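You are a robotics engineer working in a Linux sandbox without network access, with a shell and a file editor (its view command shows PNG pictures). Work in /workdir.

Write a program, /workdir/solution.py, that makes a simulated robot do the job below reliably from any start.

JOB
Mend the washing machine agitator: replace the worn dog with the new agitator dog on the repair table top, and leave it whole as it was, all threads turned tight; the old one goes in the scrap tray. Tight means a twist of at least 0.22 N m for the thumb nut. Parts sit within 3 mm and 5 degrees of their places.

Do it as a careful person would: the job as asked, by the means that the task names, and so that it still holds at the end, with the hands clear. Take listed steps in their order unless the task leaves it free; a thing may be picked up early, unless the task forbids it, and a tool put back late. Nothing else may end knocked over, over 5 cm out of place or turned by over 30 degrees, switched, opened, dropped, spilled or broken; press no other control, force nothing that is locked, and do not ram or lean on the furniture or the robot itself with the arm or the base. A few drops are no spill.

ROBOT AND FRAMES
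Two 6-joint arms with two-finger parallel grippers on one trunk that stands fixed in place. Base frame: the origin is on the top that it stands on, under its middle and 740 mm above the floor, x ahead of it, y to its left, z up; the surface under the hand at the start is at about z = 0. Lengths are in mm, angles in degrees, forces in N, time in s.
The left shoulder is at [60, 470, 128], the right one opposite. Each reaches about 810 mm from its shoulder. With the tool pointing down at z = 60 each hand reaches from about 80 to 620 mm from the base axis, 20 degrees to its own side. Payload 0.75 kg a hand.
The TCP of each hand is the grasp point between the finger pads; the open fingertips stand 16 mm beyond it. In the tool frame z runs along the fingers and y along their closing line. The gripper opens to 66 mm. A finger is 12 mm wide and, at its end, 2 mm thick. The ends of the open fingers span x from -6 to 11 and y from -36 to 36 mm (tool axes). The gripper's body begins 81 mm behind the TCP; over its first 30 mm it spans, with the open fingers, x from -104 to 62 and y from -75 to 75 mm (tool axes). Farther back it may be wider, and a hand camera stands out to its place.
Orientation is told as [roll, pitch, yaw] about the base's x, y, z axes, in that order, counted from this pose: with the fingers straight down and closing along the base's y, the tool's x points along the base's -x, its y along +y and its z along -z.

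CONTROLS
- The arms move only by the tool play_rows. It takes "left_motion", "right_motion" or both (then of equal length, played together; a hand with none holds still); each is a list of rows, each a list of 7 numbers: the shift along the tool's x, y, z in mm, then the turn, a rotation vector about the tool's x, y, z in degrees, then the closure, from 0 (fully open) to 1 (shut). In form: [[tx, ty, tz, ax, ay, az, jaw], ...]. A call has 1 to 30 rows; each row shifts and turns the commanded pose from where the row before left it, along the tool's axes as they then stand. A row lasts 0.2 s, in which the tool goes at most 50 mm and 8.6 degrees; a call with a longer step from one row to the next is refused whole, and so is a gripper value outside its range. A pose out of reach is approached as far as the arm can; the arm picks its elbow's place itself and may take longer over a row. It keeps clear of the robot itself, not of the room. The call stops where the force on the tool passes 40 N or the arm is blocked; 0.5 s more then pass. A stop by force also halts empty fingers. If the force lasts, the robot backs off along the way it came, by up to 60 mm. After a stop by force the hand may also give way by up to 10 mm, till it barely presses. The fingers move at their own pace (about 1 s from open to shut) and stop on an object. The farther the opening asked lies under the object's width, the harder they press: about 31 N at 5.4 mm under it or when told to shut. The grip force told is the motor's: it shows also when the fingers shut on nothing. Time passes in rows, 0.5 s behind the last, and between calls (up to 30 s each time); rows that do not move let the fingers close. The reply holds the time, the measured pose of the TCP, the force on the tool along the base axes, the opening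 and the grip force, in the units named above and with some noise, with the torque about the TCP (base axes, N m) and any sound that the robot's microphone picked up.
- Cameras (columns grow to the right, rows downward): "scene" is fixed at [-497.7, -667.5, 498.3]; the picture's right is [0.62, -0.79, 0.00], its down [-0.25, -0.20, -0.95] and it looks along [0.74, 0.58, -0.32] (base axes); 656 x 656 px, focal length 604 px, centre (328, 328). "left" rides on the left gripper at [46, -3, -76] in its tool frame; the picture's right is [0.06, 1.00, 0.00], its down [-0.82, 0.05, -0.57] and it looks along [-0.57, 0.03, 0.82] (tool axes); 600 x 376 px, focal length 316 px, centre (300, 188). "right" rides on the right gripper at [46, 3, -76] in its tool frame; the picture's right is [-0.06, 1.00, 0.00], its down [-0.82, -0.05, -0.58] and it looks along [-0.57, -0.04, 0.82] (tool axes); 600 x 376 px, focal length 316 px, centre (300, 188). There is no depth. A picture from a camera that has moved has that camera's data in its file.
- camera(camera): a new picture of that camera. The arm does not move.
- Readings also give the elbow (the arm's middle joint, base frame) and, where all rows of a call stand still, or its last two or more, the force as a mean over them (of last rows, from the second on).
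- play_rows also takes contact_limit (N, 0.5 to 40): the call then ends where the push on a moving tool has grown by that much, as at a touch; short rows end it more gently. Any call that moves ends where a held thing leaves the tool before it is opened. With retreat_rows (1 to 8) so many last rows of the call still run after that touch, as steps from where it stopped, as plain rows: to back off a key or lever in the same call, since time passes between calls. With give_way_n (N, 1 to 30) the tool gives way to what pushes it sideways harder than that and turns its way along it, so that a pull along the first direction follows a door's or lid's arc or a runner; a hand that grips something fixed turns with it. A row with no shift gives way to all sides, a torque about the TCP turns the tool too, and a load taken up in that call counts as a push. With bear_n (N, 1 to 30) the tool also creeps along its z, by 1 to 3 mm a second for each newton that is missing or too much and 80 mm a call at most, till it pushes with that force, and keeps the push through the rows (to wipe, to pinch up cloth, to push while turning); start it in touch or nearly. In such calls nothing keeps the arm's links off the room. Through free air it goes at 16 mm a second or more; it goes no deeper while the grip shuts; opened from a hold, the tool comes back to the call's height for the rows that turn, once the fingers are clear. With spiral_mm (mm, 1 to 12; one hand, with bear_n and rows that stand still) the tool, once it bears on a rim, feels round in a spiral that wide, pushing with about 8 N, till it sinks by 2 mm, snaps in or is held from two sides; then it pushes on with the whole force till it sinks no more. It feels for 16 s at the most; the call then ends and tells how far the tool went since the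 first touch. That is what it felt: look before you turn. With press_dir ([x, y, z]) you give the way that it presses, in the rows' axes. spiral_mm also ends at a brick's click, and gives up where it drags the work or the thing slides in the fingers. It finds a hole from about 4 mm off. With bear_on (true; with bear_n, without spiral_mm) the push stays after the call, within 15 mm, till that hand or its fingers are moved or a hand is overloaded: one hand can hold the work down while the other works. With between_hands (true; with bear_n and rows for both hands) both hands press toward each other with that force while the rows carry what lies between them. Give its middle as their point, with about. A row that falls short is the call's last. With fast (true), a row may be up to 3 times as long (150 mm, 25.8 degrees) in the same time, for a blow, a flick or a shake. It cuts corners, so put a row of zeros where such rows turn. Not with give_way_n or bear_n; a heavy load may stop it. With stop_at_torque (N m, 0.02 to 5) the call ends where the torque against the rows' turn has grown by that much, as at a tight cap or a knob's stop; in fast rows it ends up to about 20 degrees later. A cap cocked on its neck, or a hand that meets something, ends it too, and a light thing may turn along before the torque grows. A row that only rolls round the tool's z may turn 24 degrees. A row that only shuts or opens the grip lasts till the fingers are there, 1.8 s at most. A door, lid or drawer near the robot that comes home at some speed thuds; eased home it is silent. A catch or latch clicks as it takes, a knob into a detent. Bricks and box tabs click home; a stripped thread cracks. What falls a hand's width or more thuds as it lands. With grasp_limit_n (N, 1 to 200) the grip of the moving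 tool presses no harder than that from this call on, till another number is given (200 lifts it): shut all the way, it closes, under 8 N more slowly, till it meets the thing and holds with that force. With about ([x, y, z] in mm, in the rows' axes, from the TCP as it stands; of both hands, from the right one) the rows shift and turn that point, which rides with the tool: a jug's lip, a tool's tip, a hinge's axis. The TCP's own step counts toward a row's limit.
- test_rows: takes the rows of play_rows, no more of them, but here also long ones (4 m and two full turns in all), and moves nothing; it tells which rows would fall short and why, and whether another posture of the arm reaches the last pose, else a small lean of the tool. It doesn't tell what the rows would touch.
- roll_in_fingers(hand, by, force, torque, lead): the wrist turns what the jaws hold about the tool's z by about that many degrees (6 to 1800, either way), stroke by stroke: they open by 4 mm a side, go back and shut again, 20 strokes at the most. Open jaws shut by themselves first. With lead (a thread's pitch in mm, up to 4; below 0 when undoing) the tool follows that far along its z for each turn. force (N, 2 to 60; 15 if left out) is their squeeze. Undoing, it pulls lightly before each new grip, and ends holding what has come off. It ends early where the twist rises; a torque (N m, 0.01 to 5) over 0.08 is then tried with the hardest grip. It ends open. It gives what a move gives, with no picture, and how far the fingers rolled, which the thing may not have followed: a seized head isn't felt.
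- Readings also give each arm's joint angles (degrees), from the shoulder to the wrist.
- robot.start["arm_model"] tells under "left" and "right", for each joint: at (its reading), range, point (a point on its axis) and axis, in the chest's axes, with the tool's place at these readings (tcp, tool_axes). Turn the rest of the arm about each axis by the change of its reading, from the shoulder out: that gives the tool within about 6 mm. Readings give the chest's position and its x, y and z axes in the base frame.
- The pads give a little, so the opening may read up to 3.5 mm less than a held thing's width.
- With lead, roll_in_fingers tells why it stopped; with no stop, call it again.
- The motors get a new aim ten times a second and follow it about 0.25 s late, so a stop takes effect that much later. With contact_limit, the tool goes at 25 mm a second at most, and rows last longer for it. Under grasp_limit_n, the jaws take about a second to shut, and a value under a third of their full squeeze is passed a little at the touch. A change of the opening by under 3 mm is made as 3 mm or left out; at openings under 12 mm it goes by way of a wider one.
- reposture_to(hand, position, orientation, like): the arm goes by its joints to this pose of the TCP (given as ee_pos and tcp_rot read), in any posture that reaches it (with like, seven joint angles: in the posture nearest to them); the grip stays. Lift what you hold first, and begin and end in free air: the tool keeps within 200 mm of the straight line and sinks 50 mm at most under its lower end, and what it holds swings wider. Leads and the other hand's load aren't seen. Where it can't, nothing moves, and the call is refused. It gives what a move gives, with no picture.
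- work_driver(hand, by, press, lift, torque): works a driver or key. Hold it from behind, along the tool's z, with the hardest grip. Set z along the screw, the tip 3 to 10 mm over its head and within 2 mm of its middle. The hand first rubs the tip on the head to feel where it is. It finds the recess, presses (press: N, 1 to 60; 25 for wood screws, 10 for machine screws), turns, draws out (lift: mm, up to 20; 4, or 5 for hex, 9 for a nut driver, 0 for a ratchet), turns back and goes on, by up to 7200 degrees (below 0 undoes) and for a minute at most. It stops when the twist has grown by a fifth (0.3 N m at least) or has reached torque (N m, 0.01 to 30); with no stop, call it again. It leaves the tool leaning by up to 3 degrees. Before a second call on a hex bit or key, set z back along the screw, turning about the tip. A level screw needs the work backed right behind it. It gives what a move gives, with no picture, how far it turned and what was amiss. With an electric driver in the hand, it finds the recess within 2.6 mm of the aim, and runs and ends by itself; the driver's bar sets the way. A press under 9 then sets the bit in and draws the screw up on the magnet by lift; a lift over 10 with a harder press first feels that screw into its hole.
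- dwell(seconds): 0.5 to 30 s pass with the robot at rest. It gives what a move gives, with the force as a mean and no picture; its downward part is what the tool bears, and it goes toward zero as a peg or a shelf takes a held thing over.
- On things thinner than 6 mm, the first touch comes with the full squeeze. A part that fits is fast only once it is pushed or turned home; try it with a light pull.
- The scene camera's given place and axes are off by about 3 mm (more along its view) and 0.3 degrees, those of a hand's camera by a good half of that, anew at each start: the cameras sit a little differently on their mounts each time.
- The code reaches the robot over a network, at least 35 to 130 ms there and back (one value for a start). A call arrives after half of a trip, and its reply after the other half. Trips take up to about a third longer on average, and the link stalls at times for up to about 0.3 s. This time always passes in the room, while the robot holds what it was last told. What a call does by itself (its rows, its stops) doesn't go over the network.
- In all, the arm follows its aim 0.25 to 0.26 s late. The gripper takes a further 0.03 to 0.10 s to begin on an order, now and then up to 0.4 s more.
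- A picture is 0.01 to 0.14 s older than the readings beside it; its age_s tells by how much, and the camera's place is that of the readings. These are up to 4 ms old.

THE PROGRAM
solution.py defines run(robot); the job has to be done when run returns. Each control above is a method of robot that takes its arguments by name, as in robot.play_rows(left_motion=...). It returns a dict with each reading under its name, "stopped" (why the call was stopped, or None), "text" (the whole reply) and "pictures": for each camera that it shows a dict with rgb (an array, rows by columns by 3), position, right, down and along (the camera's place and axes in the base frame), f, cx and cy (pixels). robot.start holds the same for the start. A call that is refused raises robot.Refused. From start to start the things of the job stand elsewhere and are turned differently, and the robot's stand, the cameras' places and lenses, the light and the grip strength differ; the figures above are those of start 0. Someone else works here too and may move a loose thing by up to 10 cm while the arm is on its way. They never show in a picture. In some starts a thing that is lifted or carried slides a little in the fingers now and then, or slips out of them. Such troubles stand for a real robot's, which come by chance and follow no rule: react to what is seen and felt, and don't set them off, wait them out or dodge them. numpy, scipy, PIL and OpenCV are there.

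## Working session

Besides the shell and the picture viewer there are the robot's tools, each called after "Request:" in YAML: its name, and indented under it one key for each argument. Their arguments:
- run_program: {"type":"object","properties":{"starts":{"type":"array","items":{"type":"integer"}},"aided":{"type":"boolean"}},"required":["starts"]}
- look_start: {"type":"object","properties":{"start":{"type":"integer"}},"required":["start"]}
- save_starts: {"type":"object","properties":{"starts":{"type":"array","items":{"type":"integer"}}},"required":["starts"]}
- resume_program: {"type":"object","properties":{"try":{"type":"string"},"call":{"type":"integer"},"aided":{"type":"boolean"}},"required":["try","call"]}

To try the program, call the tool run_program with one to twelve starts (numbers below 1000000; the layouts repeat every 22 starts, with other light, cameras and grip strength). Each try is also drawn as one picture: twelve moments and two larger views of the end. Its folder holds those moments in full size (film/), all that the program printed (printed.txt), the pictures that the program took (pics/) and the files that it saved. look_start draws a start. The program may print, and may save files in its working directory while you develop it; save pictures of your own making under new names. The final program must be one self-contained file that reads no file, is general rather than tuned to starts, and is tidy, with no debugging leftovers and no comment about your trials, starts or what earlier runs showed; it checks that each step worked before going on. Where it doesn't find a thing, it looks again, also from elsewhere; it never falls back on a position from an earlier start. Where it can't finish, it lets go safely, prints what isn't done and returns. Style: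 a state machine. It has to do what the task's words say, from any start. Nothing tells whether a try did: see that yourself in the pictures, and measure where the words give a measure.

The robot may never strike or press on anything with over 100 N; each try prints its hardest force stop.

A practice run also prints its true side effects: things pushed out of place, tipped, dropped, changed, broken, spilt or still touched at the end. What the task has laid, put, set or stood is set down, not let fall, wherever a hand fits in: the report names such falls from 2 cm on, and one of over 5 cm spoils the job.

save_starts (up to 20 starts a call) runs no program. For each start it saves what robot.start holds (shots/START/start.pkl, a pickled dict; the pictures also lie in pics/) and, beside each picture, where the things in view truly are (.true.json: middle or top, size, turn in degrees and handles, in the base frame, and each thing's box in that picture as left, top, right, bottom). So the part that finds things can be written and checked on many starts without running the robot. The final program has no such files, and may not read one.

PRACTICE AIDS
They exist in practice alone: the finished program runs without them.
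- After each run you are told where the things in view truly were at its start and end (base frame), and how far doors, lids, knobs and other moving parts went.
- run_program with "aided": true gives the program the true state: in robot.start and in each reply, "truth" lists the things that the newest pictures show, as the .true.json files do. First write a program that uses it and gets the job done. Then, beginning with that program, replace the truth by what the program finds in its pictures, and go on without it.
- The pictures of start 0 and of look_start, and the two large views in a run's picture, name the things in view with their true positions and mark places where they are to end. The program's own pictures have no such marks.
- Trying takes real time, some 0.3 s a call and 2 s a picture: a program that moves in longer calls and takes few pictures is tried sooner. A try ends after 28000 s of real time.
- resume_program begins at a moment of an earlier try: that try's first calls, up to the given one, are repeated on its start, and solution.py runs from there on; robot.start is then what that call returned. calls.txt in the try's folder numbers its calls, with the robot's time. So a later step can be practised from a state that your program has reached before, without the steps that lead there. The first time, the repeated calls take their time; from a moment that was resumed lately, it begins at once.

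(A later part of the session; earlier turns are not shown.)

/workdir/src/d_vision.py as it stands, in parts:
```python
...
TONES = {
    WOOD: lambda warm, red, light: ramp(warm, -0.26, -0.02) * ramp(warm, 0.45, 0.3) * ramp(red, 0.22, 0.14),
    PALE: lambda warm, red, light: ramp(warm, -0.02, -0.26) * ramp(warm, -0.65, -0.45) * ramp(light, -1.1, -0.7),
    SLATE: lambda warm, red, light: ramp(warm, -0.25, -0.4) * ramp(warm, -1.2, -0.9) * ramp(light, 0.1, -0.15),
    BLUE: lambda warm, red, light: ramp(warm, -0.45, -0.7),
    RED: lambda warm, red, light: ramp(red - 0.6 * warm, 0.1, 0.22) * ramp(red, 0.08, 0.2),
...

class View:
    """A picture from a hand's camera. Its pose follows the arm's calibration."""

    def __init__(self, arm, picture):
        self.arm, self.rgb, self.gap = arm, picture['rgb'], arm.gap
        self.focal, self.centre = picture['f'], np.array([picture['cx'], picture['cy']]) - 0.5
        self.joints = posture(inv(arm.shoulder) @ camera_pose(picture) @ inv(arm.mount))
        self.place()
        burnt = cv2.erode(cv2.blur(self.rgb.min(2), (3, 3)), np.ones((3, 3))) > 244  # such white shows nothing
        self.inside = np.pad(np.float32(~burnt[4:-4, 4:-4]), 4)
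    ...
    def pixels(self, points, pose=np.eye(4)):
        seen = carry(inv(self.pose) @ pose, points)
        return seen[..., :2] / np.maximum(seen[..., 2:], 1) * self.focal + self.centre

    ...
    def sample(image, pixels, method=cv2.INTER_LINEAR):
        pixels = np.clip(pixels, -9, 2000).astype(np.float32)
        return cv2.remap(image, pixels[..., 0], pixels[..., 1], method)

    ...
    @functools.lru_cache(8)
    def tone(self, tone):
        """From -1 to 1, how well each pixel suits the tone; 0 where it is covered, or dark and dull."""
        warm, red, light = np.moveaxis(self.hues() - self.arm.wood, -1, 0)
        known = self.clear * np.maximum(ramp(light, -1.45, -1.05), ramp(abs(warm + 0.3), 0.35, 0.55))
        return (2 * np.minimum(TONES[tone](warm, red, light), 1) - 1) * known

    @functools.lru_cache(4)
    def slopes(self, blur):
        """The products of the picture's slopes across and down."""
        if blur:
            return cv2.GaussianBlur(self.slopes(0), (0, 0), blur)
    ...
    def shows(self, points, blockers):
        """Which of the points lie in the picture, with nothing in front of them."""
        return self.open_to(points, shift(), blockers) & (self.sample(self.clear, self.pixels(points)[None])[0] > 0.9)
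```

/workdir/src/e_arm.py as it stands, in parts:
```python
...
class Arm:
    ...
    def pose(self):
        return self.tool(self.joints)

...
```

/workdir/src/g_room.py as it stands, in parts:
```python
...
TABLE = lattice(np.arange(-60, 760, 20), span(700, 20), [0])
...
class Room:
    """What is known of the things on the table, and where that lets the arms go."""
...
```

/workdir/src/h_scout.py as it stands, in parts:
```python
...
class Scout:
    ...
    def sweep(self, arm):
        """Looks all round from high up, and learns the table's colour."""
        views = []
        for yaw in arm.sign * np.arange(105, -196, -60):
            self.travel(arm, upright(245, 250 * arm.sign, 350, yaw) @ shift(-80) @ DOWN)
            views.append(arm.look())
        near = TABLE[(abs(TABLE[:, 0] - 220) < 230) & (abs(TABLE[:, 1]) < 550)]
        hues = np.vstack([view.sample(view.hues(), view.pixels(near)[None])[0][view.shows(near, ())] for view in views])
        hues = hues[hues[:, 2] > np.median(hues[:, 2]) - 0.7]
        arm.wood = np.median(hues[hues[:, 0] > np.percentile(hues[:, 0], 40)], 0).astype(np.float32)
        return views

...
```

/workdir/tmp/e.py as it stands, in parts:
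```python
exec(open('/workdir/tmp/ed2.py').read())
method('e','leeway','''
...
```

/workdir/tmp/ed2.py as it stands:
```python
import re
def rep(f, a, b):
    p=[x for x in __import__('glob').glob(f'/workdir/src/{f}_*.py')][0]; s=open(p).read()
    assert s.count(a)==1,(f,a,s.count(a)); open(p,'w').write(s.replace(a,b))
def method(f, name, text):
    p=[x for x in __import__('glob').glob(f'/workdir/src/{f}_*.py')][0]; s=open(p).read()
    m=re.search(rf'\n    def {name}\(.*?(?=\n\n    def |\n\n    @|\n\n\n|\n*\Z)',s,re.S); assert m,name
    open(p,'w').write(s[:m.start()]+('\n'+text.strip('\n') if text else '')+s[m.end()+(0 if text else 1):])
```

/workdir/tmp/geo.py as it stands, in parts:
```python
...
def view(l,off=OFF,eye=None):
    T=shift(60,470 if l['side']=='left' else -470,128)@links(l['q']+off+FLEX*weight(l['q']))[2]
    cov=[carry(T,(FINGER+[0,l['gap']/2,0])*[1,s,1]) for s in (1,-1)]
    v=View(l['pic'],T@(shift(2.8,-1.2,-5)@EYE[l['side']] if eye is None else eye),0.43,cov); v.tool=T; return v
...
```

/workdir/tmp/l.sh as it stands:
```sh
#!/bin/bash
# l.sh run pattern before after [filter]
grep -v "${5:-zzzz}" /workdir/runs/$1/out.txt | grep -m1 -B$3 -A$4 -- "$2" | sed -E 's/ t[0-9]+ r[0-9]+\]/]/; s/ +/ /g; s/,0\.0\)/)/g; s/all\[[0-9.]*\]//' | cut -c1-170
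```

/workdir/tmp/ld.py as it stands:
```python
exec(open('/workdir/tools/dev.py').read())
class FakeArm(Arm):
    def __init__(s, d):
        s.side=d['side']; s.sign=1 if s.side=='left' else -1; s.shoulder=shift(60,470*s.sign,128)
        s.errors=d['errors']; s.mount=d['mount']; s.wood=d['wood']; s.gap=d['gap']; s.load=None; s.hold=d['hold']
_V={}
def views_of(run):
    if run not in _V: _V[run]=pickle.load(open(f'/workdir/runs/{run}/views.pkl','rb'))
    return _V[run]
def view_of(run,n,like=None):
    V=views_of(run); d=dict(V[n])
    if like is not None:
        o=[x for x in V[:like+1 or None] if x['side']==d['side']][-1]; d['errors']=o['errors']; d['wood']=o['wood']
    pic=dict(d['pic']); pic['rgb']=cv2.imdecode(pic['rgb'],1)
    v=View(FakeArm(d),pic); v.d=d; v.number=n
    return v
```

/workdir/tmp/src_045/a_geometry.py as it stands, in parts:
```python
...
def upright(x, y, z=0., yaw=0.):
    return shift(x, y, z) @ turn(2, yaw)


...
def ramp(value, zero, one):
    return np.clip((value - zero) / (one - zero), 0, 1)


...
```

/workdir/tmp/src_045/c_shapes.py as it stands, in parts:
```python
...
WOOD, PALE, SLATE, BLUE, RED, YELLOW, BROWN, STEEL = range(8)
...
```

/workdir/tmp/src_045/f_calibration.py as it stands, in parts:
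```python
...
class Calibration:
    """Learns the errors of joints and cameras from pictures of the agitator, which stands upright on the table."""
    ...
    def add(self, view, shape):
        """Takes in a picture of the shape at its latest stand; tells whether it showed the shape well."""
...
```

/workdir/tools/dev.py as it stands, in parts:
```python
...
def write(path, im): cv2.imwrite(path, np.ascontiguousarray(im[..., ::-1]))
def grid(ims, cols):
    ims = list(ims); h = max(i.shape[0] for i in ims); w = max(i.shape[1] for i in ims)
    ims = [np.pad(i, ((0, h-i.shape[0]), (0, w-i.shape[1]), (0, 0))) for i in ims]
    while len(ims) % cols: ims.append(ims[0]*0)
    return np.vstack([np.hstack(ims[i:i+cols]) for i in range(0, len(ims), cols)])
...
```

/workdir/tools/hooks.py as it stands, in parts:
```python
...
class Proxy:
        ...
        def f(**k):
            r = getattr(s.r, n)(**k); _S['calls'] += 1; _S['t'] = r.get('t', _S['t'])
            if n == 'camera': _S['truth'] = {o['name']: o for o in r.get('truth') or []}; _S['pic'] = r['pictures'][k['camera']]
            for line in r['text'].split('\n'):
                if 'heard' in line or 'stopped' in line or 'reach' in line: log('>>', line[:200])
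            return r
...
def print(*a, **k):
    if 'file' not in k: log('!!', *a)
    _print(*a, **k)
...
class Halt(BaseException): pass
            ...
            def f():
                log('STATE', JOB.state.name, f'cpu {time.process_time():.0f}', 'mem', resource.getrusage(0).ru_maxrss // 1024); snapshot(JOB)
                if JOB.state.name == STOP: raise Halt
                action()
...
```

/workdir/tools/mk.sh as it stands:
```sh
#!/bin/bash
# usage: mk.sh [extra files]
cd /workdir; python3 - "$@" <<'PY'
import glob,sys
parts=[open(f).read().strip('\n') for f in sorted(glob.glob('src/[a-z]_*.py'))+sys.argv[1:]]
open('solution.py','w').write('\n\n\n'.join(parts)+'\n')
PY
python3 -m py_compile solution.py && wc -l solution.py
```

View /workdir/tmp/m.png

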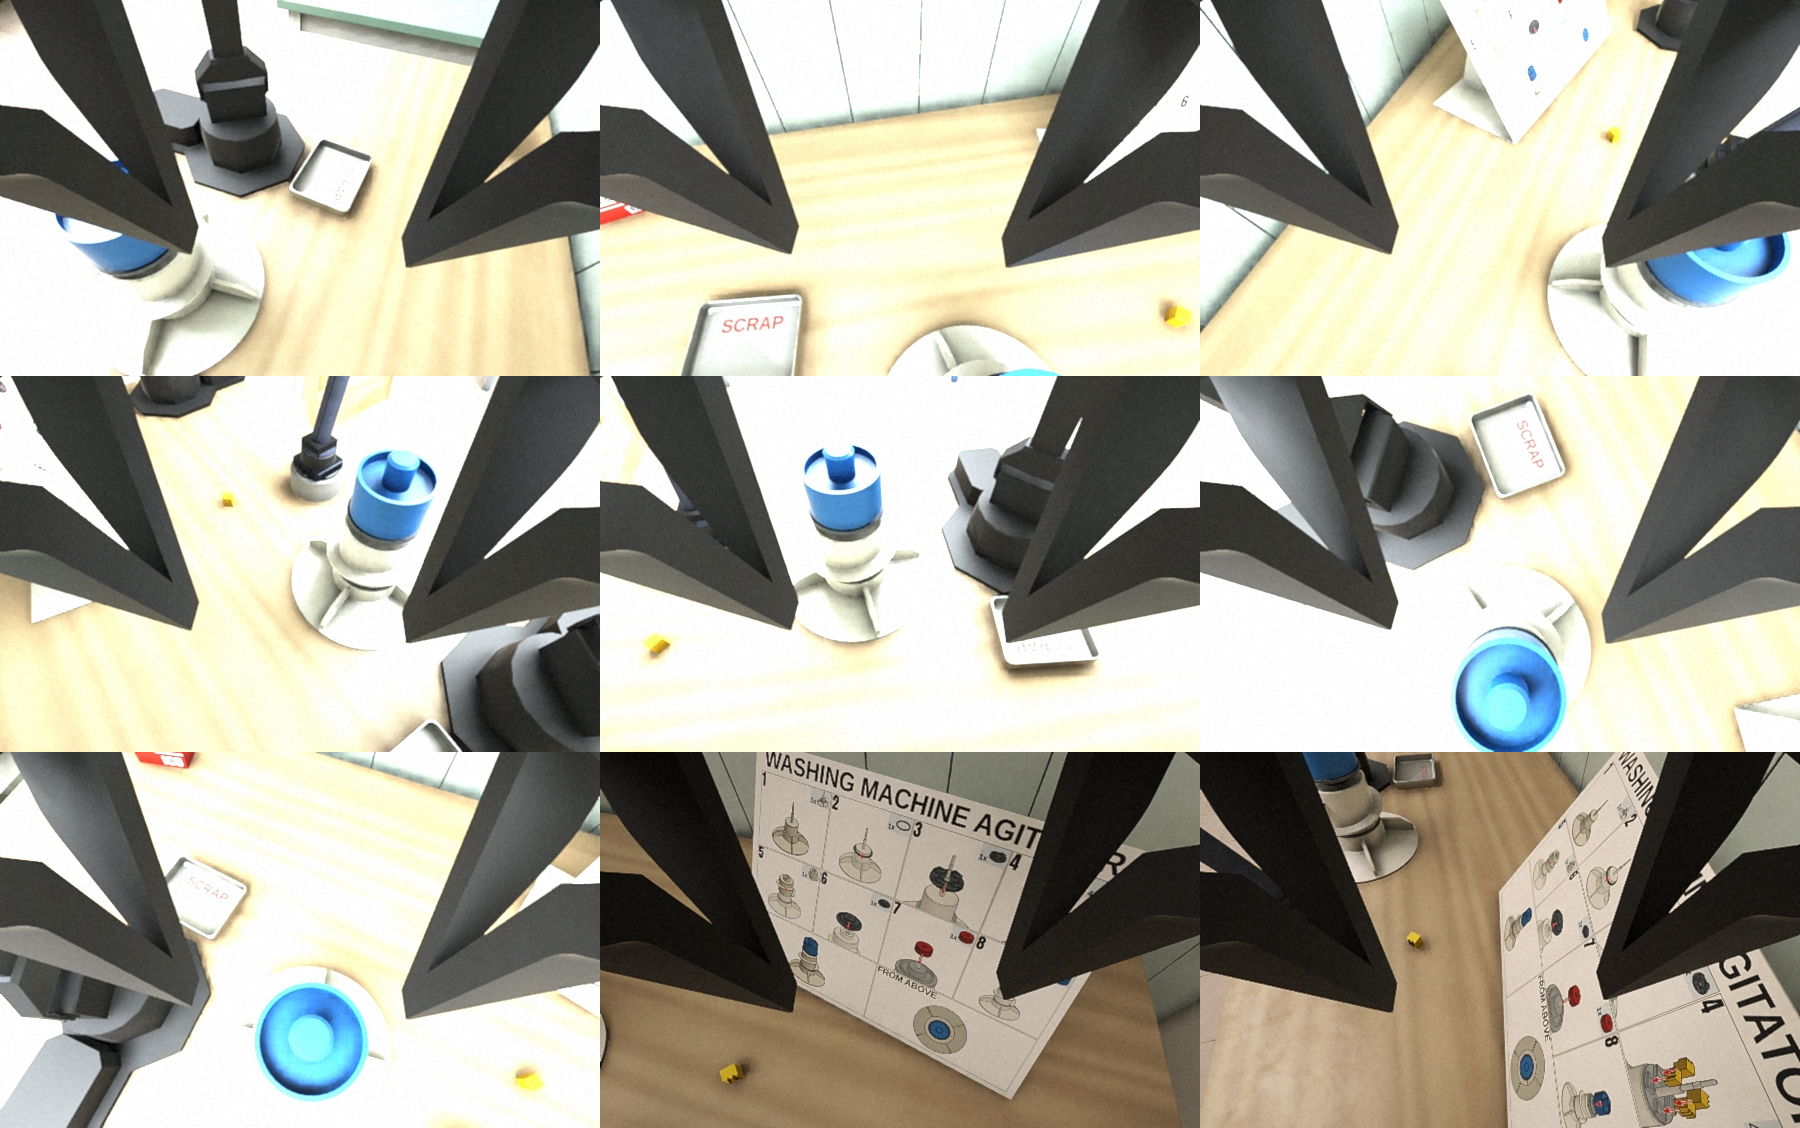

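```bash
cd /workdir && cat > tmp/e1.py <<'E'
exec(open('/workdir/tmp/ed2.py').read())
method('d','tone','''
    def tone(self, tone):
        """From -1 to 1, how well each pixel suits the tone; 0 where it is covered, or dark and dull. Where glare has
        cut off the red, a pixel is warmer than it seems, or tells nothing if it is nearly white."""
        warm, red, light = np.moveaxis(self.hues() - self.arm.wood, -1, 0)
        glare, white = glaring(self.hues()), ramp(self.hues()[..., 0], 0.13, 0.07)
        known = np.maximum(ramp(light, -1.45, -1.05), ramp(abs(warm + 0.3), 0.35, 0.55)) * (1 - glare * white)
        warm = warm - glare * warm.clip(None, 0)
        return (2 * np.minimum(TONES[tone](warm, red, light), 1) - 1) * known * self.clear
''')
rep('d','''class View:
''','''def glaring(hues):
    """From 0 to 1, how near the red is to the end of its range."""
    return ramp(hues[..., 1] + hues[..., 2], 5.51, 5.55)


class View:
''')
rep('h','''        hues = hues[hues[:, 2] > np.median(hues[:, 2]) - 0.7]
''','''        hues = hues[(hues[:, 2] > np.median(hues[:, 2]) - 0.7) & (glaring(hues) < 1)]
''')
E
python3 tmp/e1.py; cat > tmp/k9.py <<'E'
exec(open('/workdir/tmp/ld.py').read())
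run='054_start300'; V=views_of(run)
views=[view_of(run,n,25) for n in range(6)]
near = TABLE[(abs(TABLE[:, 0] - 220) < 230) & (abs(TABLE[:, 1]) < 550)]
hues = np.vstack([view.sample(view.hues(), view.pixels(near)[None])[0][view.shows(near, ())] for view in views])
print(len(hues))
hues = hues[(hues[:, 2] > np.median(hues[:, 2]) - 0.7) & (glaring(hues) < 1)]
wood = np.median(hues[hues[:, 0] > np.percentile(hues[:, 0], 40)], 0).astype(np.float32)
print(len(hues),wood, np.percentile(hues[:,0],[10,30,50,70,90]))
R=Room(); sh=R.agitator.shape; ims=[]
for n in (0,3,4,5,16,17,18,19,20,22,25):
    v=view_of(run,n,25); v.arm.wood=wood; C=Calibration([v.arm, FakeArm(dict(v.d,side='right'))]); C.stands=[upright(93,214)]
    fits=[]; ref=View.refine
    def rf(s,*a,**k): f=ref(s,*a,**k); fits.append(f); return f
    View.refine=rf; C.solve=lambda:None; ok=C.add(v,sh); View.refine=ref
    print(n,ok,[(round(float(f.edges),2),round(float(f.colour),2),None if f.pose is None else f.pose[:3,3].round()) for f in fits])
for n in (3,4,2):
    v=view_of(run,n,25); v.arm.wood=wood; ims+=[v.rgb[::-1,::-1],np.dstack([(v.tone(t)*127+128) for t in (WOOD,PALE,BLUE)]).astype('uint8')[::-1,::-1]]
write('/workdir/tmp/m.png',grid(ims,2))
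E
cat tools/dev.py | head -20; python3 tmp/k9.py
```

```text
import glob, pickle, json, os
for _f in sorted(glob.glob('/workdir/src/[a-z]_*.py')): exec(compile(open(_f).read(), _f, 'exec'))
np.set_printoptions(precision=2, suppress=True, linewidth=170)
def write(path, im): cv2.imwrite(path, np.ascontiguousarray(im[..., ::-1]))
def grid(ims, cols):
    ims = list(ims); h = max(i.shape[0] for i in ims); w = max(i.shape[1] for i in ims)
    ims = [np.pad(i, ((0, h-i.shape[0]), (0, w-i.shape[1]), (0, 0))) for i in ims]
    while len(ims) % cols: ims.append(ims[0]*0)
    return np.vstack([np.hstack(ims[i:i+cols]) for i in range(0, len(ims), cols)])
def dots(rgb, items, sc=3, box=None, text='', gamma=1., size=14):
    im = cv2.resize((255*(rgb/255.)**gamma).astype('uint8'), None, fx=sc, fy=sc, interpolation=cv2.INTER_CUBIC)
    for uv, col in items:
        for p in uv:
            if np.abs(p).max() < 3000: cv2.circle(im, tuple(int(v) for v in np.round(((p+0.5)*sc-0.5)*16)), size, col, -1, cv2.LINE_AA, 4)
    if box is not None:
        b = np.clip(np.array(box)*sc, 0, None).astype(int); im = im[b[1]:b[3], b[0]:b[2]]
    if rgb.shape[0] == 376: im = im[::-1, ::-1]
    im = np.ascontiguousarray(im); cv2.putText(im, text, (4, 16), 0, 0.5, (255, 0, 255), 1)
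    return im
def oldlog(run):
2203
435 [0.16 0.04 5.35] [-0.06  0.03  0.1   0.16  0.34]
0 False [(0.56, -0.07, array([ -9., 237., -35.])), (0.61, -0.17, array([ 91., 214.,  -5.]))]
3 False [(0.47, 0.07, array([ 95., 207., -32.])), (0.59, -0.06, array([ 93., 215.,   1.]))]
4 False [(0.55, -0.01, array([ 89., 207., -19.])), (0.7, -0.15, array([ 93., 212.,  -1.]))]
5 False [(0.49, 0.01, array([ 82., 212., -25.])), (0.63, -0.19, array([ 91., 210.,  -1.]))]
16 True [(0.78, 0.18, array([ 94., 214.,   1.])), (0.78, 0.18, array([ 94., 214.,   1.]))]
17 True [(0.58, 0.32, array([ 83., 200., -14.])), (0.75, 0.08, array([ 91., 214.,   0.]))]
18 False [(0.5, 0.07, array([ 71., 213., -11.])), (0.6, -0.11, array([ 93., 213.,  -0.]))]
19 True [(0.55, 0.52, array([ 83., 217., -12.])), (0.94, 0.42, array([ 93., 214.,  -1.]))]
20 True [(0.81, 0.06, array([ 90., 216.,   1.])), (0.81, 0.06, array([ 90., 216.,   1.]))]
22 False [(0.55, 0.08, array([ 62., 223.,   8.])), (0.67, -0.17, array([ 91., 213.,  -1.]))]
25 False [(0.52, -0.02, array([ 73., 218.,  -7.])), (0.53, -0.01, array([ 85., 216.,  -3.]))]
```

View /workdir/tmp/m.png

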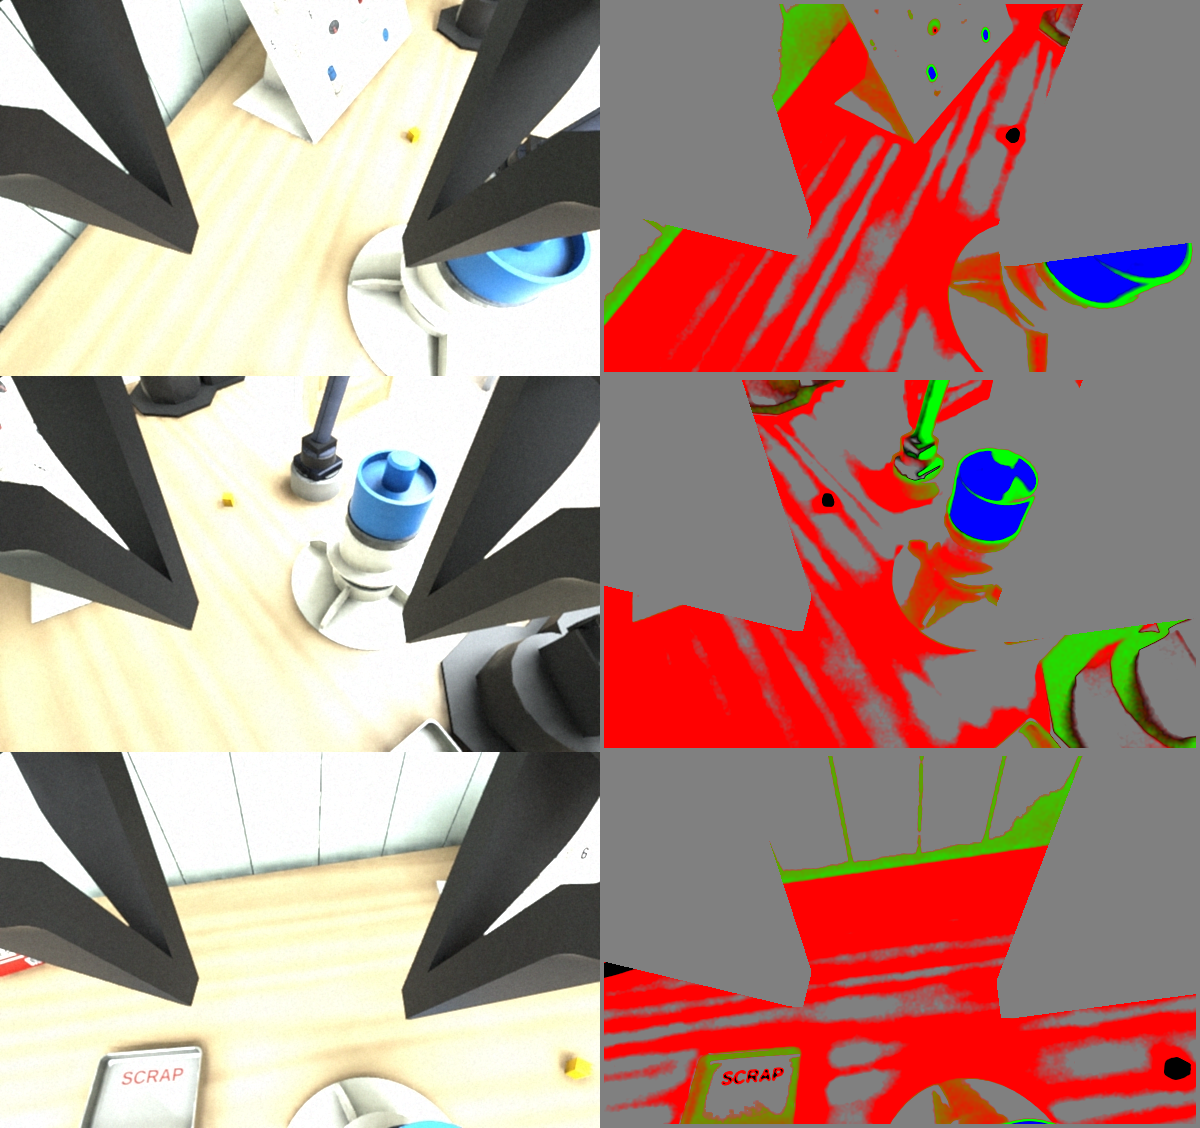

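```bash
cd /workdir && cat > tmp/e1.py <<'E'
exec(open('/workdir/tmp/ed2.py').read())
rep('h','''        hues = hues[(hues[:, 2] > np.median(hues[:, 2]) - 0.7) & (glaring(hues) < 1)]
        arm.wood = np.median(hues[hues[:, 0] > np.percentile(hues[:, 0], 40)], 0).astype(np.float32)
''','''        hues = hues[hues[:, 2] > np.median(hues[:, 2]) - 0.7]
        hues, others = hues[glaring(hues) < 1], 40 + 55 * glaring(hues).mean()  # the share of what is not wood
        arm.wood = np.median(hues[hues[:, 0] > np.percentile(hues[:, 0], others)], 0).astype(np.float32)
''')
E
python3 tmp/e1.py; sed -i 's/^hues = hues\[(hues.*/hues = hues[hues[:, 2] > np.median(hues[:, 2]) - 0.7]; hues, others = hues[glaring(hues) < 1], 40 + 55 * glaring(hues).mean()/; s/percentile(hues\[:, 0\], 40)/percentile(hues[:, 0], others)/' tmp/k9.py; python3 tmp/k9.py
```

```text
2203
435 [0.34 0.1  5.34] [-0.06  0.03  0.1   0.16  0.34]
0 True [(0.6, 0.2, array([ 90., 213., -12.])), (0.63, 0.19, array([ 91., 214.,  -7.]))]
3 True [(0.59, 0.26, array([ 93., 210., -29.])), (0.59, 0.19, array([ 93., 214.,  -1.]))]
4 True [(0.58, 0.56, array([ 89., 206., -20.])), (0.7, 0.39, array([ 93., 212.,  -1.]))]
5 True [(0.59, 0.32, array([ 87., 209., -18.])), (0.64, 0.17, array([ 91., 210.,  -1.]))]
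16 True [(0.78, 0.38, array([ 94., 214.,   1.])), (0.78, 0.38, array([ 94., 214.,   1.]))]
17 True [(0.45, 0.37, array([ 84., 193., -15.])), (0.75, 0.35, array([ 91., 214.,   0.]))]
18 True [(0.49, 0.27, array([ 78., 216., -10.])), (0.6, 0.12, array([ 93., 213.,  -0.]))]
19 True [(0.54, 0.59, array([ 97., 214., -14.])), (0.94, 0.58, array([ 93., 214.,  -1.]))]
20 True [(0.59, 0.5, array([ 92., 214., -16.])), (0.81, 0.33, array([ 90., 216.,   1.]))]
22 True [(0.64, 0.39, array([ 63., 223.,   6.])), (0.67, 0.31, array([ 91., 213.,  -1.]))]
25 False [(0.52, 0.35, array([ 72., 218.,  -8.])), (0.53, 0.16, array([ 85., 216.,  -3.]))]
```

```bash
cd /workdir && tools/mk.sh tools/hooks.py && awk 'length>120' src/*.py
```

```text
1982 solution.py
```

Request:
run_program:
  starts: [300,451,491,454,408,434,478,487,414,436]
  aided: true

```text
start 300: the program ran to its end; ended at 1257 s after 870 calls; force stops 0; side effects: none; picture: runs/063_start300/film.png
truly, at the start (base frame, mm): agitator base middle [91.0, 212.0, 105.0], turned -125.0 degrees; thrust ring middle [91.0, 212.0, 57.0], turned -125.0 degrees; agitator dog middle [161.0, -62.0, 11.0], turned -134.0 degrees; auger sleeve middle [91.0, 212.0, 108.0], turned -125.0 degrees; retainer plate middle [91.0, 212.0, 166.0], turned -125.0 degrees; softener cup middle [91.0, 212.0, 198.0], turned -125.0 degrees; scrap top [229.0, 458.0, 4.0], turned -96.0 degrees; leaflet middle [362.0, -219.0, 133.0], turned -104.0 degrees; scrap tray middle [229.0, 458.0, 11.0], turned -96.0 degrees
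truly, at the end (base frame, mm): agitator base middle [91.0, 211.0, 105.0], turned -124.0 degrees; thrust ring middle [91.0, 212.0, 57.0], turned -125.0 degrees; auger sleeve middle [91.0, 212.0, 108.0], turned -126.0 degrees; retainer plate middle [91.0, 211.0, 165.0], turned -126.0 degrees; softener cup middle [91.0, 211.0, 198.0], turned -125.0 degrees; worn dog middle [225.0, 459.0, 15.0], turned 174.0 degrees; scrap top [229.0, 458.0, 4.0], turned -96.0 degrees; scrap tray middle [229.0, 458.0, 11.0], turned -96.0 degrees; leaflet middle [362.0, -219.0, 133.0], turned -104.0 degrees
While trying to put the worn dog in the scrap tray: the scrap tray is not where it was.
While trying to put the worn dog in the scrap tray: the worn dog is not where it was.
While trying to put the worn dog in the scrap tray: the worn dog is not where it was.
While trying to put the worn dog in the scrap tray: the worn dog is not where it was.
While trying to put the worn dog in the scrap tray: the worn dog is not where it was.
While trying to set in the new dog: the new dog is not on its seat.
The agitator is mended.

start 451: the program ran to its end; ended at 1027 s after 720 calls; force stops 0; side effects: none; picture: runs/063_start451/film.png
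truly, at the start (base frame, mm): agitator base middle [77.0, 231.0, 105.0], turned -143.0 degrees; thrust ring middle [77.0, 231.0, 57.0], turned -143.0 degrees; agitator dog middle [217.0, -67.0, 11.0], turned 102.0 degrees; auger sleeve middle [77.0, 231.0, 108.0], turned -143.0 degrees; retainer plate middle [77.0, 231.0, 166.0], turned -143.0 degrees; softener cup middle [77.0, 231.0, 198.0], turned -143.0 degrees; scrap top [239.0, 477.0, 4.0], turned -87.0 degrees; scrap tray middle [239.0, 477.0, 11.0], turned -87.0 degrees; leaflet middle [472.0, -136.0, 133.0], turned -73.0 degrees
truly, at the end (base frame, mm): agitator base middle [77.0, 231.0, 105.0], turned -142.0 degrees; thrust ring middle [77.0, 231.0, 57.0], turned -142.0 degrees; auger sleeve middle [76.0, 232.0, 108.0], turned -142.0 degrees; retainer plate middle [77.0, 232.0, 166.0], turned -142.0 degrees; softener cup middle [77.0, 231.0, 198.0], turned -142.0 degrees; worn dog middle [236.0, 479.0, 15.0], turned 153.0 degrees; scrap top [239.0, 477.0, 4.0], turned -87.0 degrees; scrap tray middle [239.0, 477.0, 11.0], turned -87.0 degrees
While trying to set in the new dog: the new dog is not where it was.
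The agitator is mended.

start 491: the program ran to its end; ended at 1049 s after 731 calls; force stops 0; side effects: none; picture: runs/063_start491/film.png
truly, at the start (base frame, mm): agitator base middle [203.0, 244.0, 105.0], turned -55.0 degrees; thrust ring middle [203.0, 244.0, 57.0], turned -55.0 degrees; agitator dog middle [212.0, -98.0, 11.0], turned 154.0 degrees; auger sleeve middle [203.0, 244.0, 108.0], turned -55.0 degrees; retainer plate middle [203.0, 244.0, 166.0], turned -55.0 degrees; softener cup middle [203.0, 244.0, 198.0], turned -55.0 degrees; scrap top [270.0, 486.0, 4.0], turned -80.0 degrees; scrap tray middle [270.0, 486.0, 11.0], turned -80.0 degrees; leaflet middle [429.0, -154.0, 133.0], turned -98.0 degrees
truly, at the end (base frame, mm): agitator base middle [203.0, 243.0, 105.0], turned -57.0 degrees; thrust ring middle [202.0, 243.0, 57.0], turned -57.0 degrees; auger sleeve middle [203.0, 244.0, 108.0], turned -53.0 degrees; retainer plate middle [203.0, 244.0, 166.0], turned -57.0 degrees; softener cup middle [203.0, 243.0, 198.0], turned -54.0 degrees; worn dog middle [268.0, 486.0, 15.0], turned -170.0 degrees; scrap top [270.0, 486.0, 4.0], turned -80.0 degrees; scrap tray middle [270.0, 486.0, 11.0], turned -80.0 degrees
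While trying to screw the nut tight: the nut is not where it was.
The agitator is mended.

start 454: the program ran to its end; ended at 994 s after 729 calls; force stops 0; side effects: none; picture: runs/063_start454/film.png
truly, at the start (base frame, mm): agitator base middle [91.0, 212.0, 105.0], turned -125.0 degrees; thrust ring middle [91.0, 212.0, 57.0], turned -125.0 degrees; agitator dog middle [161.0, -62.0, 11.0], turned -134.0 degrees; auger sleeve middle [91.0, 212.0, 108.0], turned -125.0 degrees; retainer plate middle [91.0, 212.0, 166.0], turned -125.0 degrees; softener cup middle [91.0, 212.0, 198.0], turned -125.0 degrees; scrap top [229.0, 458.0, 4.0], turned -96.0 degrees; leaflet middle [362.0, -219.0, 133.0], turned -104.0 degrees; scrap tray middle [229.0, 458.0, 11.0], turned -96.0 degrees
truly, at the end (base frame, mm): agitator base middle [92.0, 211.0, 105.0], turned -124.0 degrees; thrust ring middle [91.0, 211.0, 57.0], turned -125.0 degrees; auger sleeve middle [91.0, 211.0, 108.0], turned -125.0 degrees; retainer plate middle [92.0, 211.0, 166.0], turned -126.0 degrees; softener cup middle [92.0, 211.0, 198.0], turned -124.0 degrees; worn dog middle [226.0, 459.0, 15.0], turned 143.0 degrees; scrap top [229.0, 458.0, 4.0], turned -96.0 degrees; scrap tray middle [229.0, 458.0, 11.0], turned -96.0 degrees; leaflet middle [362.0, -219.0, 133.0], turned -104.0 degrees
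The agitator is mended.

start 408: the program ran to its end; ended at 1059 s after 744 calls; force stops 0; side effects: none; picture: runs/063_start408/film.png
truly, at the start (base frame, mm): agitator base middle [195.0, 7.0, 105.0], turned -106.0 degrees; thrust ring middle [195.0, 7.0, 57.0], turned -106.0 degrees; agitator dog middle [235.0, -280.0, 11.0], turned 149.0 degrees; auger sleeve middle [195.0, 7.0, 108.0], turned -106.0 degrees; retainer plate middle [195.0, 7.0, 166.0], turned -106.0 degrees; softener cup middle [195.0, 7.0, 198.0], turned -106.0 degrees; scrap top [313.0, 289.0, 4.0], turned -83.0 degrees; leaflet middle [448.0, -371.0, 133.0], turned -91.0 degrees; scrap tray middle [313.0, 289.0, 11.0], turned -83.0 degrees
truly, at the end (base frame, mm): agitator base middle [197.0, 6.0, 105.0], turned -105.0 degrees; thrust ring middle [196.0, 7.0, 57.0], turned -106.0 degrees; auger sleeve middle [197.0, 6.0, 108.0], turned -106.0 degrees; retainer plate middle [197.0, 6.0, 166.0], turned -106.0 degrees; softener cup middle [197.0, 6.0, 198.0], turned -104.0 degrees; worn dog middle [312.0, 290.0, 15.0], turned 158.0 degrees; scrap top [313.0, 289.0, 4.0], turned -83.0 degrees; leaflet middle [448.0, -371.0, 133.0], turned -91.0 degrees; scrap tray middle [313.0, 289.0, 11.0], turned -83.0 degrees
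The agitator is mended.

start 434: the program ran to its end; ended at 1082 s after 741 calls; force stops 0; side effects: none; picture: runs/063_start434/film.png
truly, at the start (base frame, mm): agitator base middle [150.0, 235.0, 105.0], turned -68.0 degrees; thrust ring middle [150.0, 235.0, 57.0], turned -68.0 degrees; agitator dog middle [176.0, -31.0, 11.0], turned 168.0 degrees; auger sleeve middle [150.0, 235.0, 108.0], turned -68.0 degrees; retainer plate middle [150.0, 235.0, 166.0], turned -68.0 degrees; softener cup middle [150.0, 235.0, 198.0], turned -68.0 degrees; scrap top [288.0, 500.0, 4.0], turned -128.0 degrees; leaflet middle [392.0, -224.0, 133.0], turned -75.0 degrees; scrap tray middle [288.0, 500.0, 11.0], turned -128.0 degrees
truly, at the end (base frame, mm): agitator base middle [150.0, 235.0, 105.0], turned -69.0 degrees; thrust ring middle [150.0, 235.0, 57.0], turned -70.0 degrees; auger sleeve middle [149.0, 236.0, 108.0], turned -70.0 degrees; retainer plate middle [150.0, 235.0, 165.0], turned -71.0 degrees; softener cup middle [150.0, 235.0, 198.0], turned -68.0 degrees; worn dog middle [285.0, 500.0, 15.0], turned 172.0 degrees; scrap top [288.0, 500.0, 4.0], turned -128.0 degrees; scrap tray middle [288.0, 500.0, 11.0], turned -128.0 degrees; leaflet middle [392.0, -224.0, 133.0], turned -75.0 degrees
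The agitator is mended.

start 478: the program ran to its end; ended at 983 s after 462 calls; force stops 0; side effects: none; picture: runs/063_start478/film.png
truly, at the start (base frame, mm): agitator base middle [150.0, 235.0, 105.0], turned -68.0 degrees; thrust ring middle [150.0, 235.0, 57.0], turned -68.0 degrees; agitator dog middle [176.0, -31.0, 11.0], turned 168.0 degrees; auger sleeve middle [150.0, 235.0, 108.0], turned -68.0 degrees; retainer plate middle [150.0, 235.0, 166.0], turned -68.0 degrees; softener cup middle [150.0, 235.0, 198.0], turned -68.0 degrees; scrap top [288.0, 500.0, 4.0], turned -128.0 degrees; leaflet middle [392.0, -224.0, 133.0], turned -75.0 degrees; scrap tray middle [288.0, 500.0, 11.0], turned -128.0 degrees
truly, at the end (base frame, mm): agitator base middle [191.0, 250.0, 105.0], turned -68.0 degrees; thrust ring middle [191.0, 250.0, 58.0], turned -68.0 degrees; dog carrier middle [191.0, 250.0, 113.0], turned -68.0 degrees; agitator dog middle [201.0, 224.0, 123.0], turned -68.0 degrees; agitator dog middle [176.0, -31.0, 11.0], turned 168.0 degrees; auger sleeve middle [191.0, 250.0, 108.0], turned -68.0 degrees; retainer plate middle [473.0, 512.0, 10.0], turned -9.0 degrees; thumb nut middle [388.0, 190.0, 9.0], turned 44.0 degrees; softener cup middle [513.0, 209.0, 37.0], turned -68.0 degrees; scrap top [288.0, 500.0, 4.0], turned -128.0 degrees; scrap tray middle [288.0, 500.0, 11.0], turned -128.0 degrees; leaflet middle [392.0, -224.0, 133.0], turned -75.0 degrees
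While trying to take off the sleeve: the agitator is not where it was.
While trying to take off the sleeve: the agitator cannot be found.
While trying to take off the sleeve: the agitator cannot be found.
While trying to take off the sleeve: the agitator cannot be found.
While trying to take off the sleeve: the agitator cannot be found.
While trying to take off the sleeve: the agitator cannot be found.
Not done: take off the sleeve; put the worn dog in the scrap tray; set in the new dog; put on the sleeve; put on the retainer; screw the nut tight; press on the cup; slide the agitator back.

start 487: the program ran to its end; ended at 1035 s after 728 calls; force stops 0; side effects: none; picture: runs/063_start487/film.png
truly, at the start (base frame, mm): agitator base middle [103.0, 222.0, 105.0], turned -113.0 degrees; thrust ring middle [103.0, 222.0, 57.0], turned -113.0 degrees; agitator dog middle [271.0, -76.0, 11.0], turned -169.0 degrees; auger sleeve middle [103.0, 222.0, 108.0], turned -113.0 degrees; retainer plate middle [103.0, 222.0, 166.0], turned -113.0 degrees; softener cup middle [103.0, 222.0, 198.0], turned -113.0 degrees; scrap top [260.0, 537.0, 4.0], turned -111.0 degrees; leaflet middle [420.0, -197.0, 133.0], turned -97.0 degrees; scrap tray middle [260.0, 537.0, 11.0], turned -111.0 degrees
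truly, at the end (base frame, mm): agitator base middle [102.0, 223.0, 105.0], turned -118.0 degrees; thrust ring middle [103.0, 222.0, 57.0], turned -119.0 degrees; auger sleeve middle [102.0, 223.0, 108.0], turned -112.0 degrees; retainer plate middle [102.0, 223.0, 166.0], turned -110.0 degrees; softener cup middle [102.0, 223.0, 198.0], turned -104.0 degrees; worn dog middle [256.0, 537.0, 15.0], turned -170.0 degrees; scrap top [260.0, 537.0, 4.0], turned -111.0 degrees; scrap tray middle [260.0, 537.0, 11.0], turned -111.0 degrees; leaflet middle [420.0, -197.0, 133.0], turned -97.0 degrees
The agitator is mended.

start 414: the program ran to its end; ended at 1112 s after 804 calls; force stops 0; side effects: none; picture: runs/063_start414/film.png
truly, at the start (base frame, mm): agitator base middle [211.0, -142.0, 105.0], turned -57.0 degrees; thrust ring middle [211.0, -142.0, 57.0], turned -57.0 degrees; agitator dog middle [19.0, -205.0, 11.0], turned 105.0 degrees; auger sleeve middle [211.0, -142.0, 108.0], turned -57.0 degrees; retainer plate middle [211.0, -142.0, 166.0], turned -57.0 degrees; softener cup middle [211.0, -142.0, 198.0], turned -57.0 degrees; scrap top [299.0, 141.0, 4.0], turned -84.0 degrees; washer parts box middle [530.0, 420.0, 40.0], turned -78.0 degrees; leaflet middle [525.0, -411.0, 133.0], turned -87.0 degrees
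truly, at the end (base frame, mm): agitator base middle [211.0, -144.0, 105.0], turned -59.0 degrees; thrust ring middle [211.0, -143.0, 57.0], turned -59.0 degrees; auger sleeve middle [210.0, -144.0, 108.0], turned -59.0 degrees; retainer plate middle [211.0, -144.0, 165.0], turned -12.0 degrees; softener cup middle [211.0, -144.0, 198.0], turned -58.0 degrees; worn dog middle [299.0, 143.0, 15.0], turned -144.0 degrees; scrap top [299.0, 141.0, 4.0], turned -84.0 degrees; leaflet middle [525.0, -411.0, 133.0], turned -87.0 degrees; washer parts box middle [530.0, 420.0, 40.0], turned -78.0 degrees
The agitator is mended.

start 436: the program ran to its end; ended at 1147 s after 815 calls; force stops 0; side effects: none; picture: runs/063_start436/film.png
truly, at the start (base frame, mm): agitator base middle [211.0, -142.0, 105.0], turned -57.0 degrees; thrust ring middle [211.0, -142.0, 57.0], turned -57.0 degrees; agitator dog middle [19.0, -205.0, 11.0], turned 105.0 degrees; auger sleeve middle [211.0, -142.0, 108.0], turned -57.0 degrees; retainer plate middle [211.0, -142.0, 166.0], turned -57.0 degrees; softener cup middle [211.0, -142.0, 198.0], turned -57.0 degrees; scrap top [299.0, 141.0, 4.0], turned -84.0 degrees; washer parts box middle [530.0, 420.0, 40.0], turned -78.0 degrees; leaflet middle [525.0, -411.0, 133.0], turned -87.0 degrees
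truly, at the end (base frame, mm): agitator base middle [211.0, -144.0, 105.0], turned -57.0 degrees; thrust ring middle [211.0, -143.0, 57.0], turned -58.0 degrees; auger sleeve middle [211.0, -143.0, 108.0], turned -64.0 degrees; retainer plate middle [211.0, -144.0, 165.0], turned -67.0 degrees; softener cup middle [211.0, -144.0, 198.0], turned -69.0 degrees; worn dog middle [301.0, 138.0, 12.0], turned -52.0 degrees; scrap top [299.0, 141.0, 4.0], turned -84.0 degrees; leaflet middle [525.0, -411.0, 133.0], turned -87.0 degrees; washer parts box middle [530.0, 420.0, 40.0], turned -78.0 degrees
While trying to put the worn dog in the scrap tray: the worn dog has left the fingers.
While trying to put the worn dog in the scrap tray: the worn dog is not where it was.
The agitator is mended.
```

```bash
cd /workdir; tmp/l.sh 063_start478 '!!' 8 14 'fly\|settle'
```

```text
[259] release left
[261] grip 51.0 -> 50.7 (468.2,524.8,24.6|0.1,1.1)
[263] sight retainer (466.2,524.8,0.3|60.0) 14.0 180.0 -> True (466.3,524.5,0.0|60.0) T(473,512,0|-9,0) #53 e0.92 c0.80 
[263] STATE SLEEVE_OFF cpu 40 mem 468
[263] take_off sleeve
[263] approach sleeve 
[264] grip 66.0 -> 65.8 (465.9,524.3,60.3|-0.2,0.9)
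[266] sight agitator (192.1,253.3,0.1|-0.0) 14.0 180.0 -> False (192.1,253.3,0.1|-0.0) T(191,250,0|-68,0) #54 e0.68 c-0.23 
[266] !! While trying to take off the sleeve: the agitator is not where it was.
[266] recover 
[267] grip 66.0 -> 65.8 (194.3,251.6,320.4|-59.7,0.2)
[268] grip 66.0 -> 66.1 (260.1,-469.6,359.8|0.2,0.3)
[268] locate agitator
[270] sight agitator (192.1,253.3,0.0|-0.0) 67.0 -> False (192.1,253.3,0.1|-0.0) T(191,250,0|-68,0) #55 e0.63 c-0.55 
[273] sight agitator (360.0,-620.0,0.0|-0.0) 67.0 -> False (192.1,253.3,0.1|-0.0) T(191,250,0|-68,0) #56 e0.21 c0.29 
[275] sight agitator (520.0,-620.0,0.0|-0.0) 67.0 -> False (192.1,253.3,0.1|-0.0) T(191,250,0|-68,0) #57 e0.21 c0.30 
[277] sight agitator (580.0,-620.0,0.0|-0.0) 67.0 -> False (192.1,253.3,0.1|-0.0) T(191,250,0|-68,0) #58 e0.27 c0.23 
[279] sight agitator (580.0,-620.0,0.0|-0.0) 67.0 -> False (192.1,253.3,0.1|-0.0) T(191,250,0|-68,0) #59 e0.27 c0.39 
[282] sight agitator (520.0,-620.0,0.0|-0.0) 67.0 -> False (192.1,253.3,0.1|-0.0) T(191,250,0|-68,0) #60 e0.25 c-0.03 
[285] sight agitator (580.0,-580.0,0.0|-0.0) 67.0 -> False (192.1,253.3,0.1|-0.0) T(191,250,0|-68,0) #61 e0.28 c0.19 
[288] sight agitator (580.0,-580.0,0.0|-0.0) 67.0 -> False (192.1,253.3,0.1|-0.0) T(191,250,0|-68,0) #62 e0.33 c0.15 
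[291] sight agitator (480.0,-620.0,0.0|-0.0) 67.0 -> False (192.1,253.3,0.1|-0.0) T(191,250,0|-68,0) #63 e0.27 c0.53 
[293] sight agitator (480.0,-620.0,0.0|-0.0) 67.0 -> False (192.1,253.3,0.1|-0.0) T(191,250,0|-68,0) #64 e0.38 c-0.73 
```

```bash
cd /workdir && tmp/l.sh 063_start451 '!!' 4 5 'fly\|settle'; echo; tmp/l.sh 063_start491 '!!' 5 6 'fly\|settle'; echo;  tmp/l.sh 063_start436 '!!' 6 40 'fly\|settle\|grip'
```

```text
[351] sight agitator (200.8,200.2,-0.5|128.4) 14.0 180.0 -> True (201.1,200.3,-0.3|128.1) T(194,197,0|-142,0) #67 e0.78 c0.71 
[351] approach new dog 
[352] grip 32.0 -> 32.0 (184.9,219.9,243.4|-51.7,0.4)
[355] sight new dog (221.9,-65.6,-1.2|100.5) 14.0 180.0 -> False (221.9,-65.6,-1.2|100.5) T(220,-13,0|104,0) #68 e0.05 c-0.26 all[0.06, 0.05, 0.02, 0.05]
[355] !! While trying to set in the new dog: the new dog is not where it was.
[355] recover 
[356] grip 44.0 -> 44.0 (223.8,-65.5,61.3|-79.4)
[357] grip 66.0 -> 66.0 (223.8,-65.5,61.3|-79.4)
[358] grip 66.0 -> 66.0 (259.4,-469.4,360.0|0.2,0.3)
[358] locate new dog

[515] screw_on 
[517] sight agitator (202.4,247.5,0.4|-146.1) 14.0 180.0 -> True (202.6,247.3,0.5|-146.1) T(201,248,0|-56,0) #91 e0.95 c0.49 
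[517] approach nut 
[518] grip 48.0 -> 47.9 (203.7,247.4,246.0|-55.9,0.1)
[521] sight nut (364.4,599.9,3.3|-120.2) 14.0 180.0 -> False (364.4,599.9,3.3|-120.2) T(354,697,0|115,0) #92 e0.03 c-0.69 
[521] !! While trying to screw the nut tight: the nut is not where it was.
[521] recover 
[522] grip 59.9 -> 59.8 (361.6,598.1,59.3|29.7,0.3)
[523] grip 66.0 -> 65.8 (361.7,597.8,59.3|29.8,0.3)
[524] grip 43.8 -> 43.8 (263.6,-471.5,360.4|-0.1,0.2)
[525] grip 66.0 -> 65.8 (263.7,-471.6,360.4|-0.1,0.2)
[525] locate nut

[321] lift right
[323] pull 25.0 -> True F -2.7 (202.3,-202.6,145.2|32.4,0.4)
[326] behold worn dog change [-0.85 0.61 0.81 0.06 -0.28 0.28] hold [-0.7 0.61 27.92] (203.3,-201.9,221.6|-147.8,0.6) T(207,-207,221|-147,0) #62 e0.80 c0.52 
[326] set_down right (310.0,0.0,0.0|-120.0)
[329] behold worn dog change [-0.21 -0.11 0.03 0.14 -0.82 0.01] hold [-0.91 0.51 27.95] (309.4,-0.4,35.1|-120.0,0.8) T(308,-5,35|-119,1) #63 e0.74 c0.54 
[330] >> stopped in row 4 (right hand): the held thing left the tool; the commanded pose is now the measured one
[330] !! While trying to put the worn dog in the scrap tray: the worn dog has left the fingers.
[330] recover 
[334] locate worn dog
[337] sight worn dog (310.3,-0.3,0.0|-120.0) 18.0 -> True (302.8,-25.4,-0.2|15.8) T(292,-38,-3|-74,67) #64 e0.57 c0.47 all[0.4, 0.5, 0.45, 0.51, 0.46, 0.44, 0.54, 0.46, 0
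[337] STATE DOG_OUT cpu 54 mem 354
[337] scrap_dog 
[337] approach worn dog 
[340] sight worn dog (302.8,-25.4,-0.2|15.8) 14.0 180.0 -> False (302.8,-25.4,-0.2|15.8) T(292,-38,-3|-74,67) #65 e0.36 c0.67 all[0.36, 0.3]
[340] !! While trying to put the worn dog in the scrap tray: the worn dog is not where it was.
[340] recover 
[343] locate worn dog
[345] sight worn dog (302.1,-25.6,0.0|15.8) 18.0 -> True (285.9,-21.5,6.9|-77.8,90.0) T(292,-38,-3|-74,67) #66 e0.79 c0.48 all[0.44, 0.38, 0.57, 0.72, 0.58, 0.57, 0.74, 0
[345] STATE DOG_OUT cpu 58 mem 354
[345] scrap_dog 
[345] approach worn dog 
[348] sight worn dog (285.9,-21.5,6.9|-77.8,90.0) 14.0 180.0 -> True (287.8,-25.2,2.2|-76.4,89.4) T(292,-38,-3|-74,67) #67 e0.60 c0.79 all[0.6, 0.48]
[353] lower (292.3,-42.8,17.0|-76.4,1.2) 7.0 -> 1.3 at (292.5,-43.3,18.3|-76.5,1.1) F 0.6
[354] sight worn dog (287.8,-25.2,2.2|-76.4,89.4) 14.0 4.0 -> True (287.6,-26.6,2.9|-77.7,89.4) T(292,-38,-3|-74,67) #68 e0.57 c0.81 all[0.57, 0.55]
[359] lift left
[362] pull 25.0 -> True F -2.5 (290.9,-42.7,25.6|-77.6,0.9)
[365] behold worn dog change [ 0.84 0.86 0.63 0.18 -0.07 -0.54] hold [18.13 0.9 16.2 ] (288.0,-25.3,38.5|-77.0,89.4) T(292,-37,33|-77,67) #69 e0.64 c0.50 
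[367] sight scrap tray (296.6,145.1,-0.5|96.4) 14.0 180.0 -> True (295.8,145.1,-0.2|96.4) T(299,141,0|-84,0) #70 e0.70 c0.54 
[367] set_down left (289.3,154.0,12.8|-53.6,90.0)
[369] behold worn dog change [ 0.76 -0.35 -1.05 0.27 -2.85 1.21] hold [18.89 0.55 15.15] (288.4,151.9,49.8|-55.1,86.8) T(296,141,44|-53,67) #71 e0.57 c0.41 
[379] lower (300.6,137.9,12.0|-52.9,3.0) 3.0 -> 9.3 at (301.8,137.2,21.2|-52.8,2.8) F 6.7
[379] release left
[383] sight worn dog (290.5,153.2,7.0|-53.5,89.8) 14.0 180.0 -> True (292.3,149.6,10.1|-53.1,88.9) T(301,138,4|-52,90) #72 e0.93 c0.49 all[0.93, 0.52]
[383] STATE DOG_IN cpu 59 mem 354
[383] put_on new dog
[387] sight agitator (226.3,-187.5,0.7|-147.8) 14.0 180.0 -> True (225.5,-189.6,0.5|-148.3) T(229,-194,0|-56,0) #73 e0.76 c0.65 
[387] sight agitator (225.5,-189.6,0.5|-148.3) 6.0 -> True (225.5,-189.6,0.4|-148.3) T(229,-194,0|-56,0) #73 e0.76 c0.65 all[0.76, 0.76]
[389] sight agitator (225.5,-189.6,0.4|-148.3) 14.0 180.0 -> True (225.7,-189.3,0.3|-148.3) T(229,-194,0|-56,0) #74 e0.74 c0.65 
[389] approach new dog 
[393] sight new dog (12.4,-190.7,-0.0|19.6) 14.0 180.0 -> True (10.2,-186.7,1.3|105.1) T(19,-205,0|105,0) #75 e0.74 c0.58 all[0.39, 0.74, 0.37, 0.49]
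[396] sight new dog (10.2,-186.7,1.3|105.1) 14.0 180.0 -> True (10.4,-186.7,1.4|104.2) T(19,-205,0|105,0) #76 e0.83 c0.52 all[0.83, 0.41, 0.47, 0.36]
[403] lower (15.3,-191.1,28.5|138.2,47.0) 7.0 -> 0.4 at (15.6,-190.5,29.0|138.1,47.0) F 1.2
[404] sight new dog (10.4,-186.7,1.4|104.2) 14.0 4.0 -> True (10.0,-185.0,1.5|105.5) T(19,-205,0|105,0) #77 e0.73 c0.62 all[0.73, 0.73]
[410] lift right
[413] pull 25.0 -> True F -3.3 (15.5,-189.7,36.5|139.0,46.6)
[416] behold new dog change [ 1.01 0.98 -2.75 0.78 -3.35 -0.76] hold [16.47 0.98 21.01] (12.5,-186.6,36.8|104.5,3.2) T(20,-203,34|104,0) #78 e0.84 c0.69 
[416] set_down right (265.0,0.0,0.0|120.0)
```

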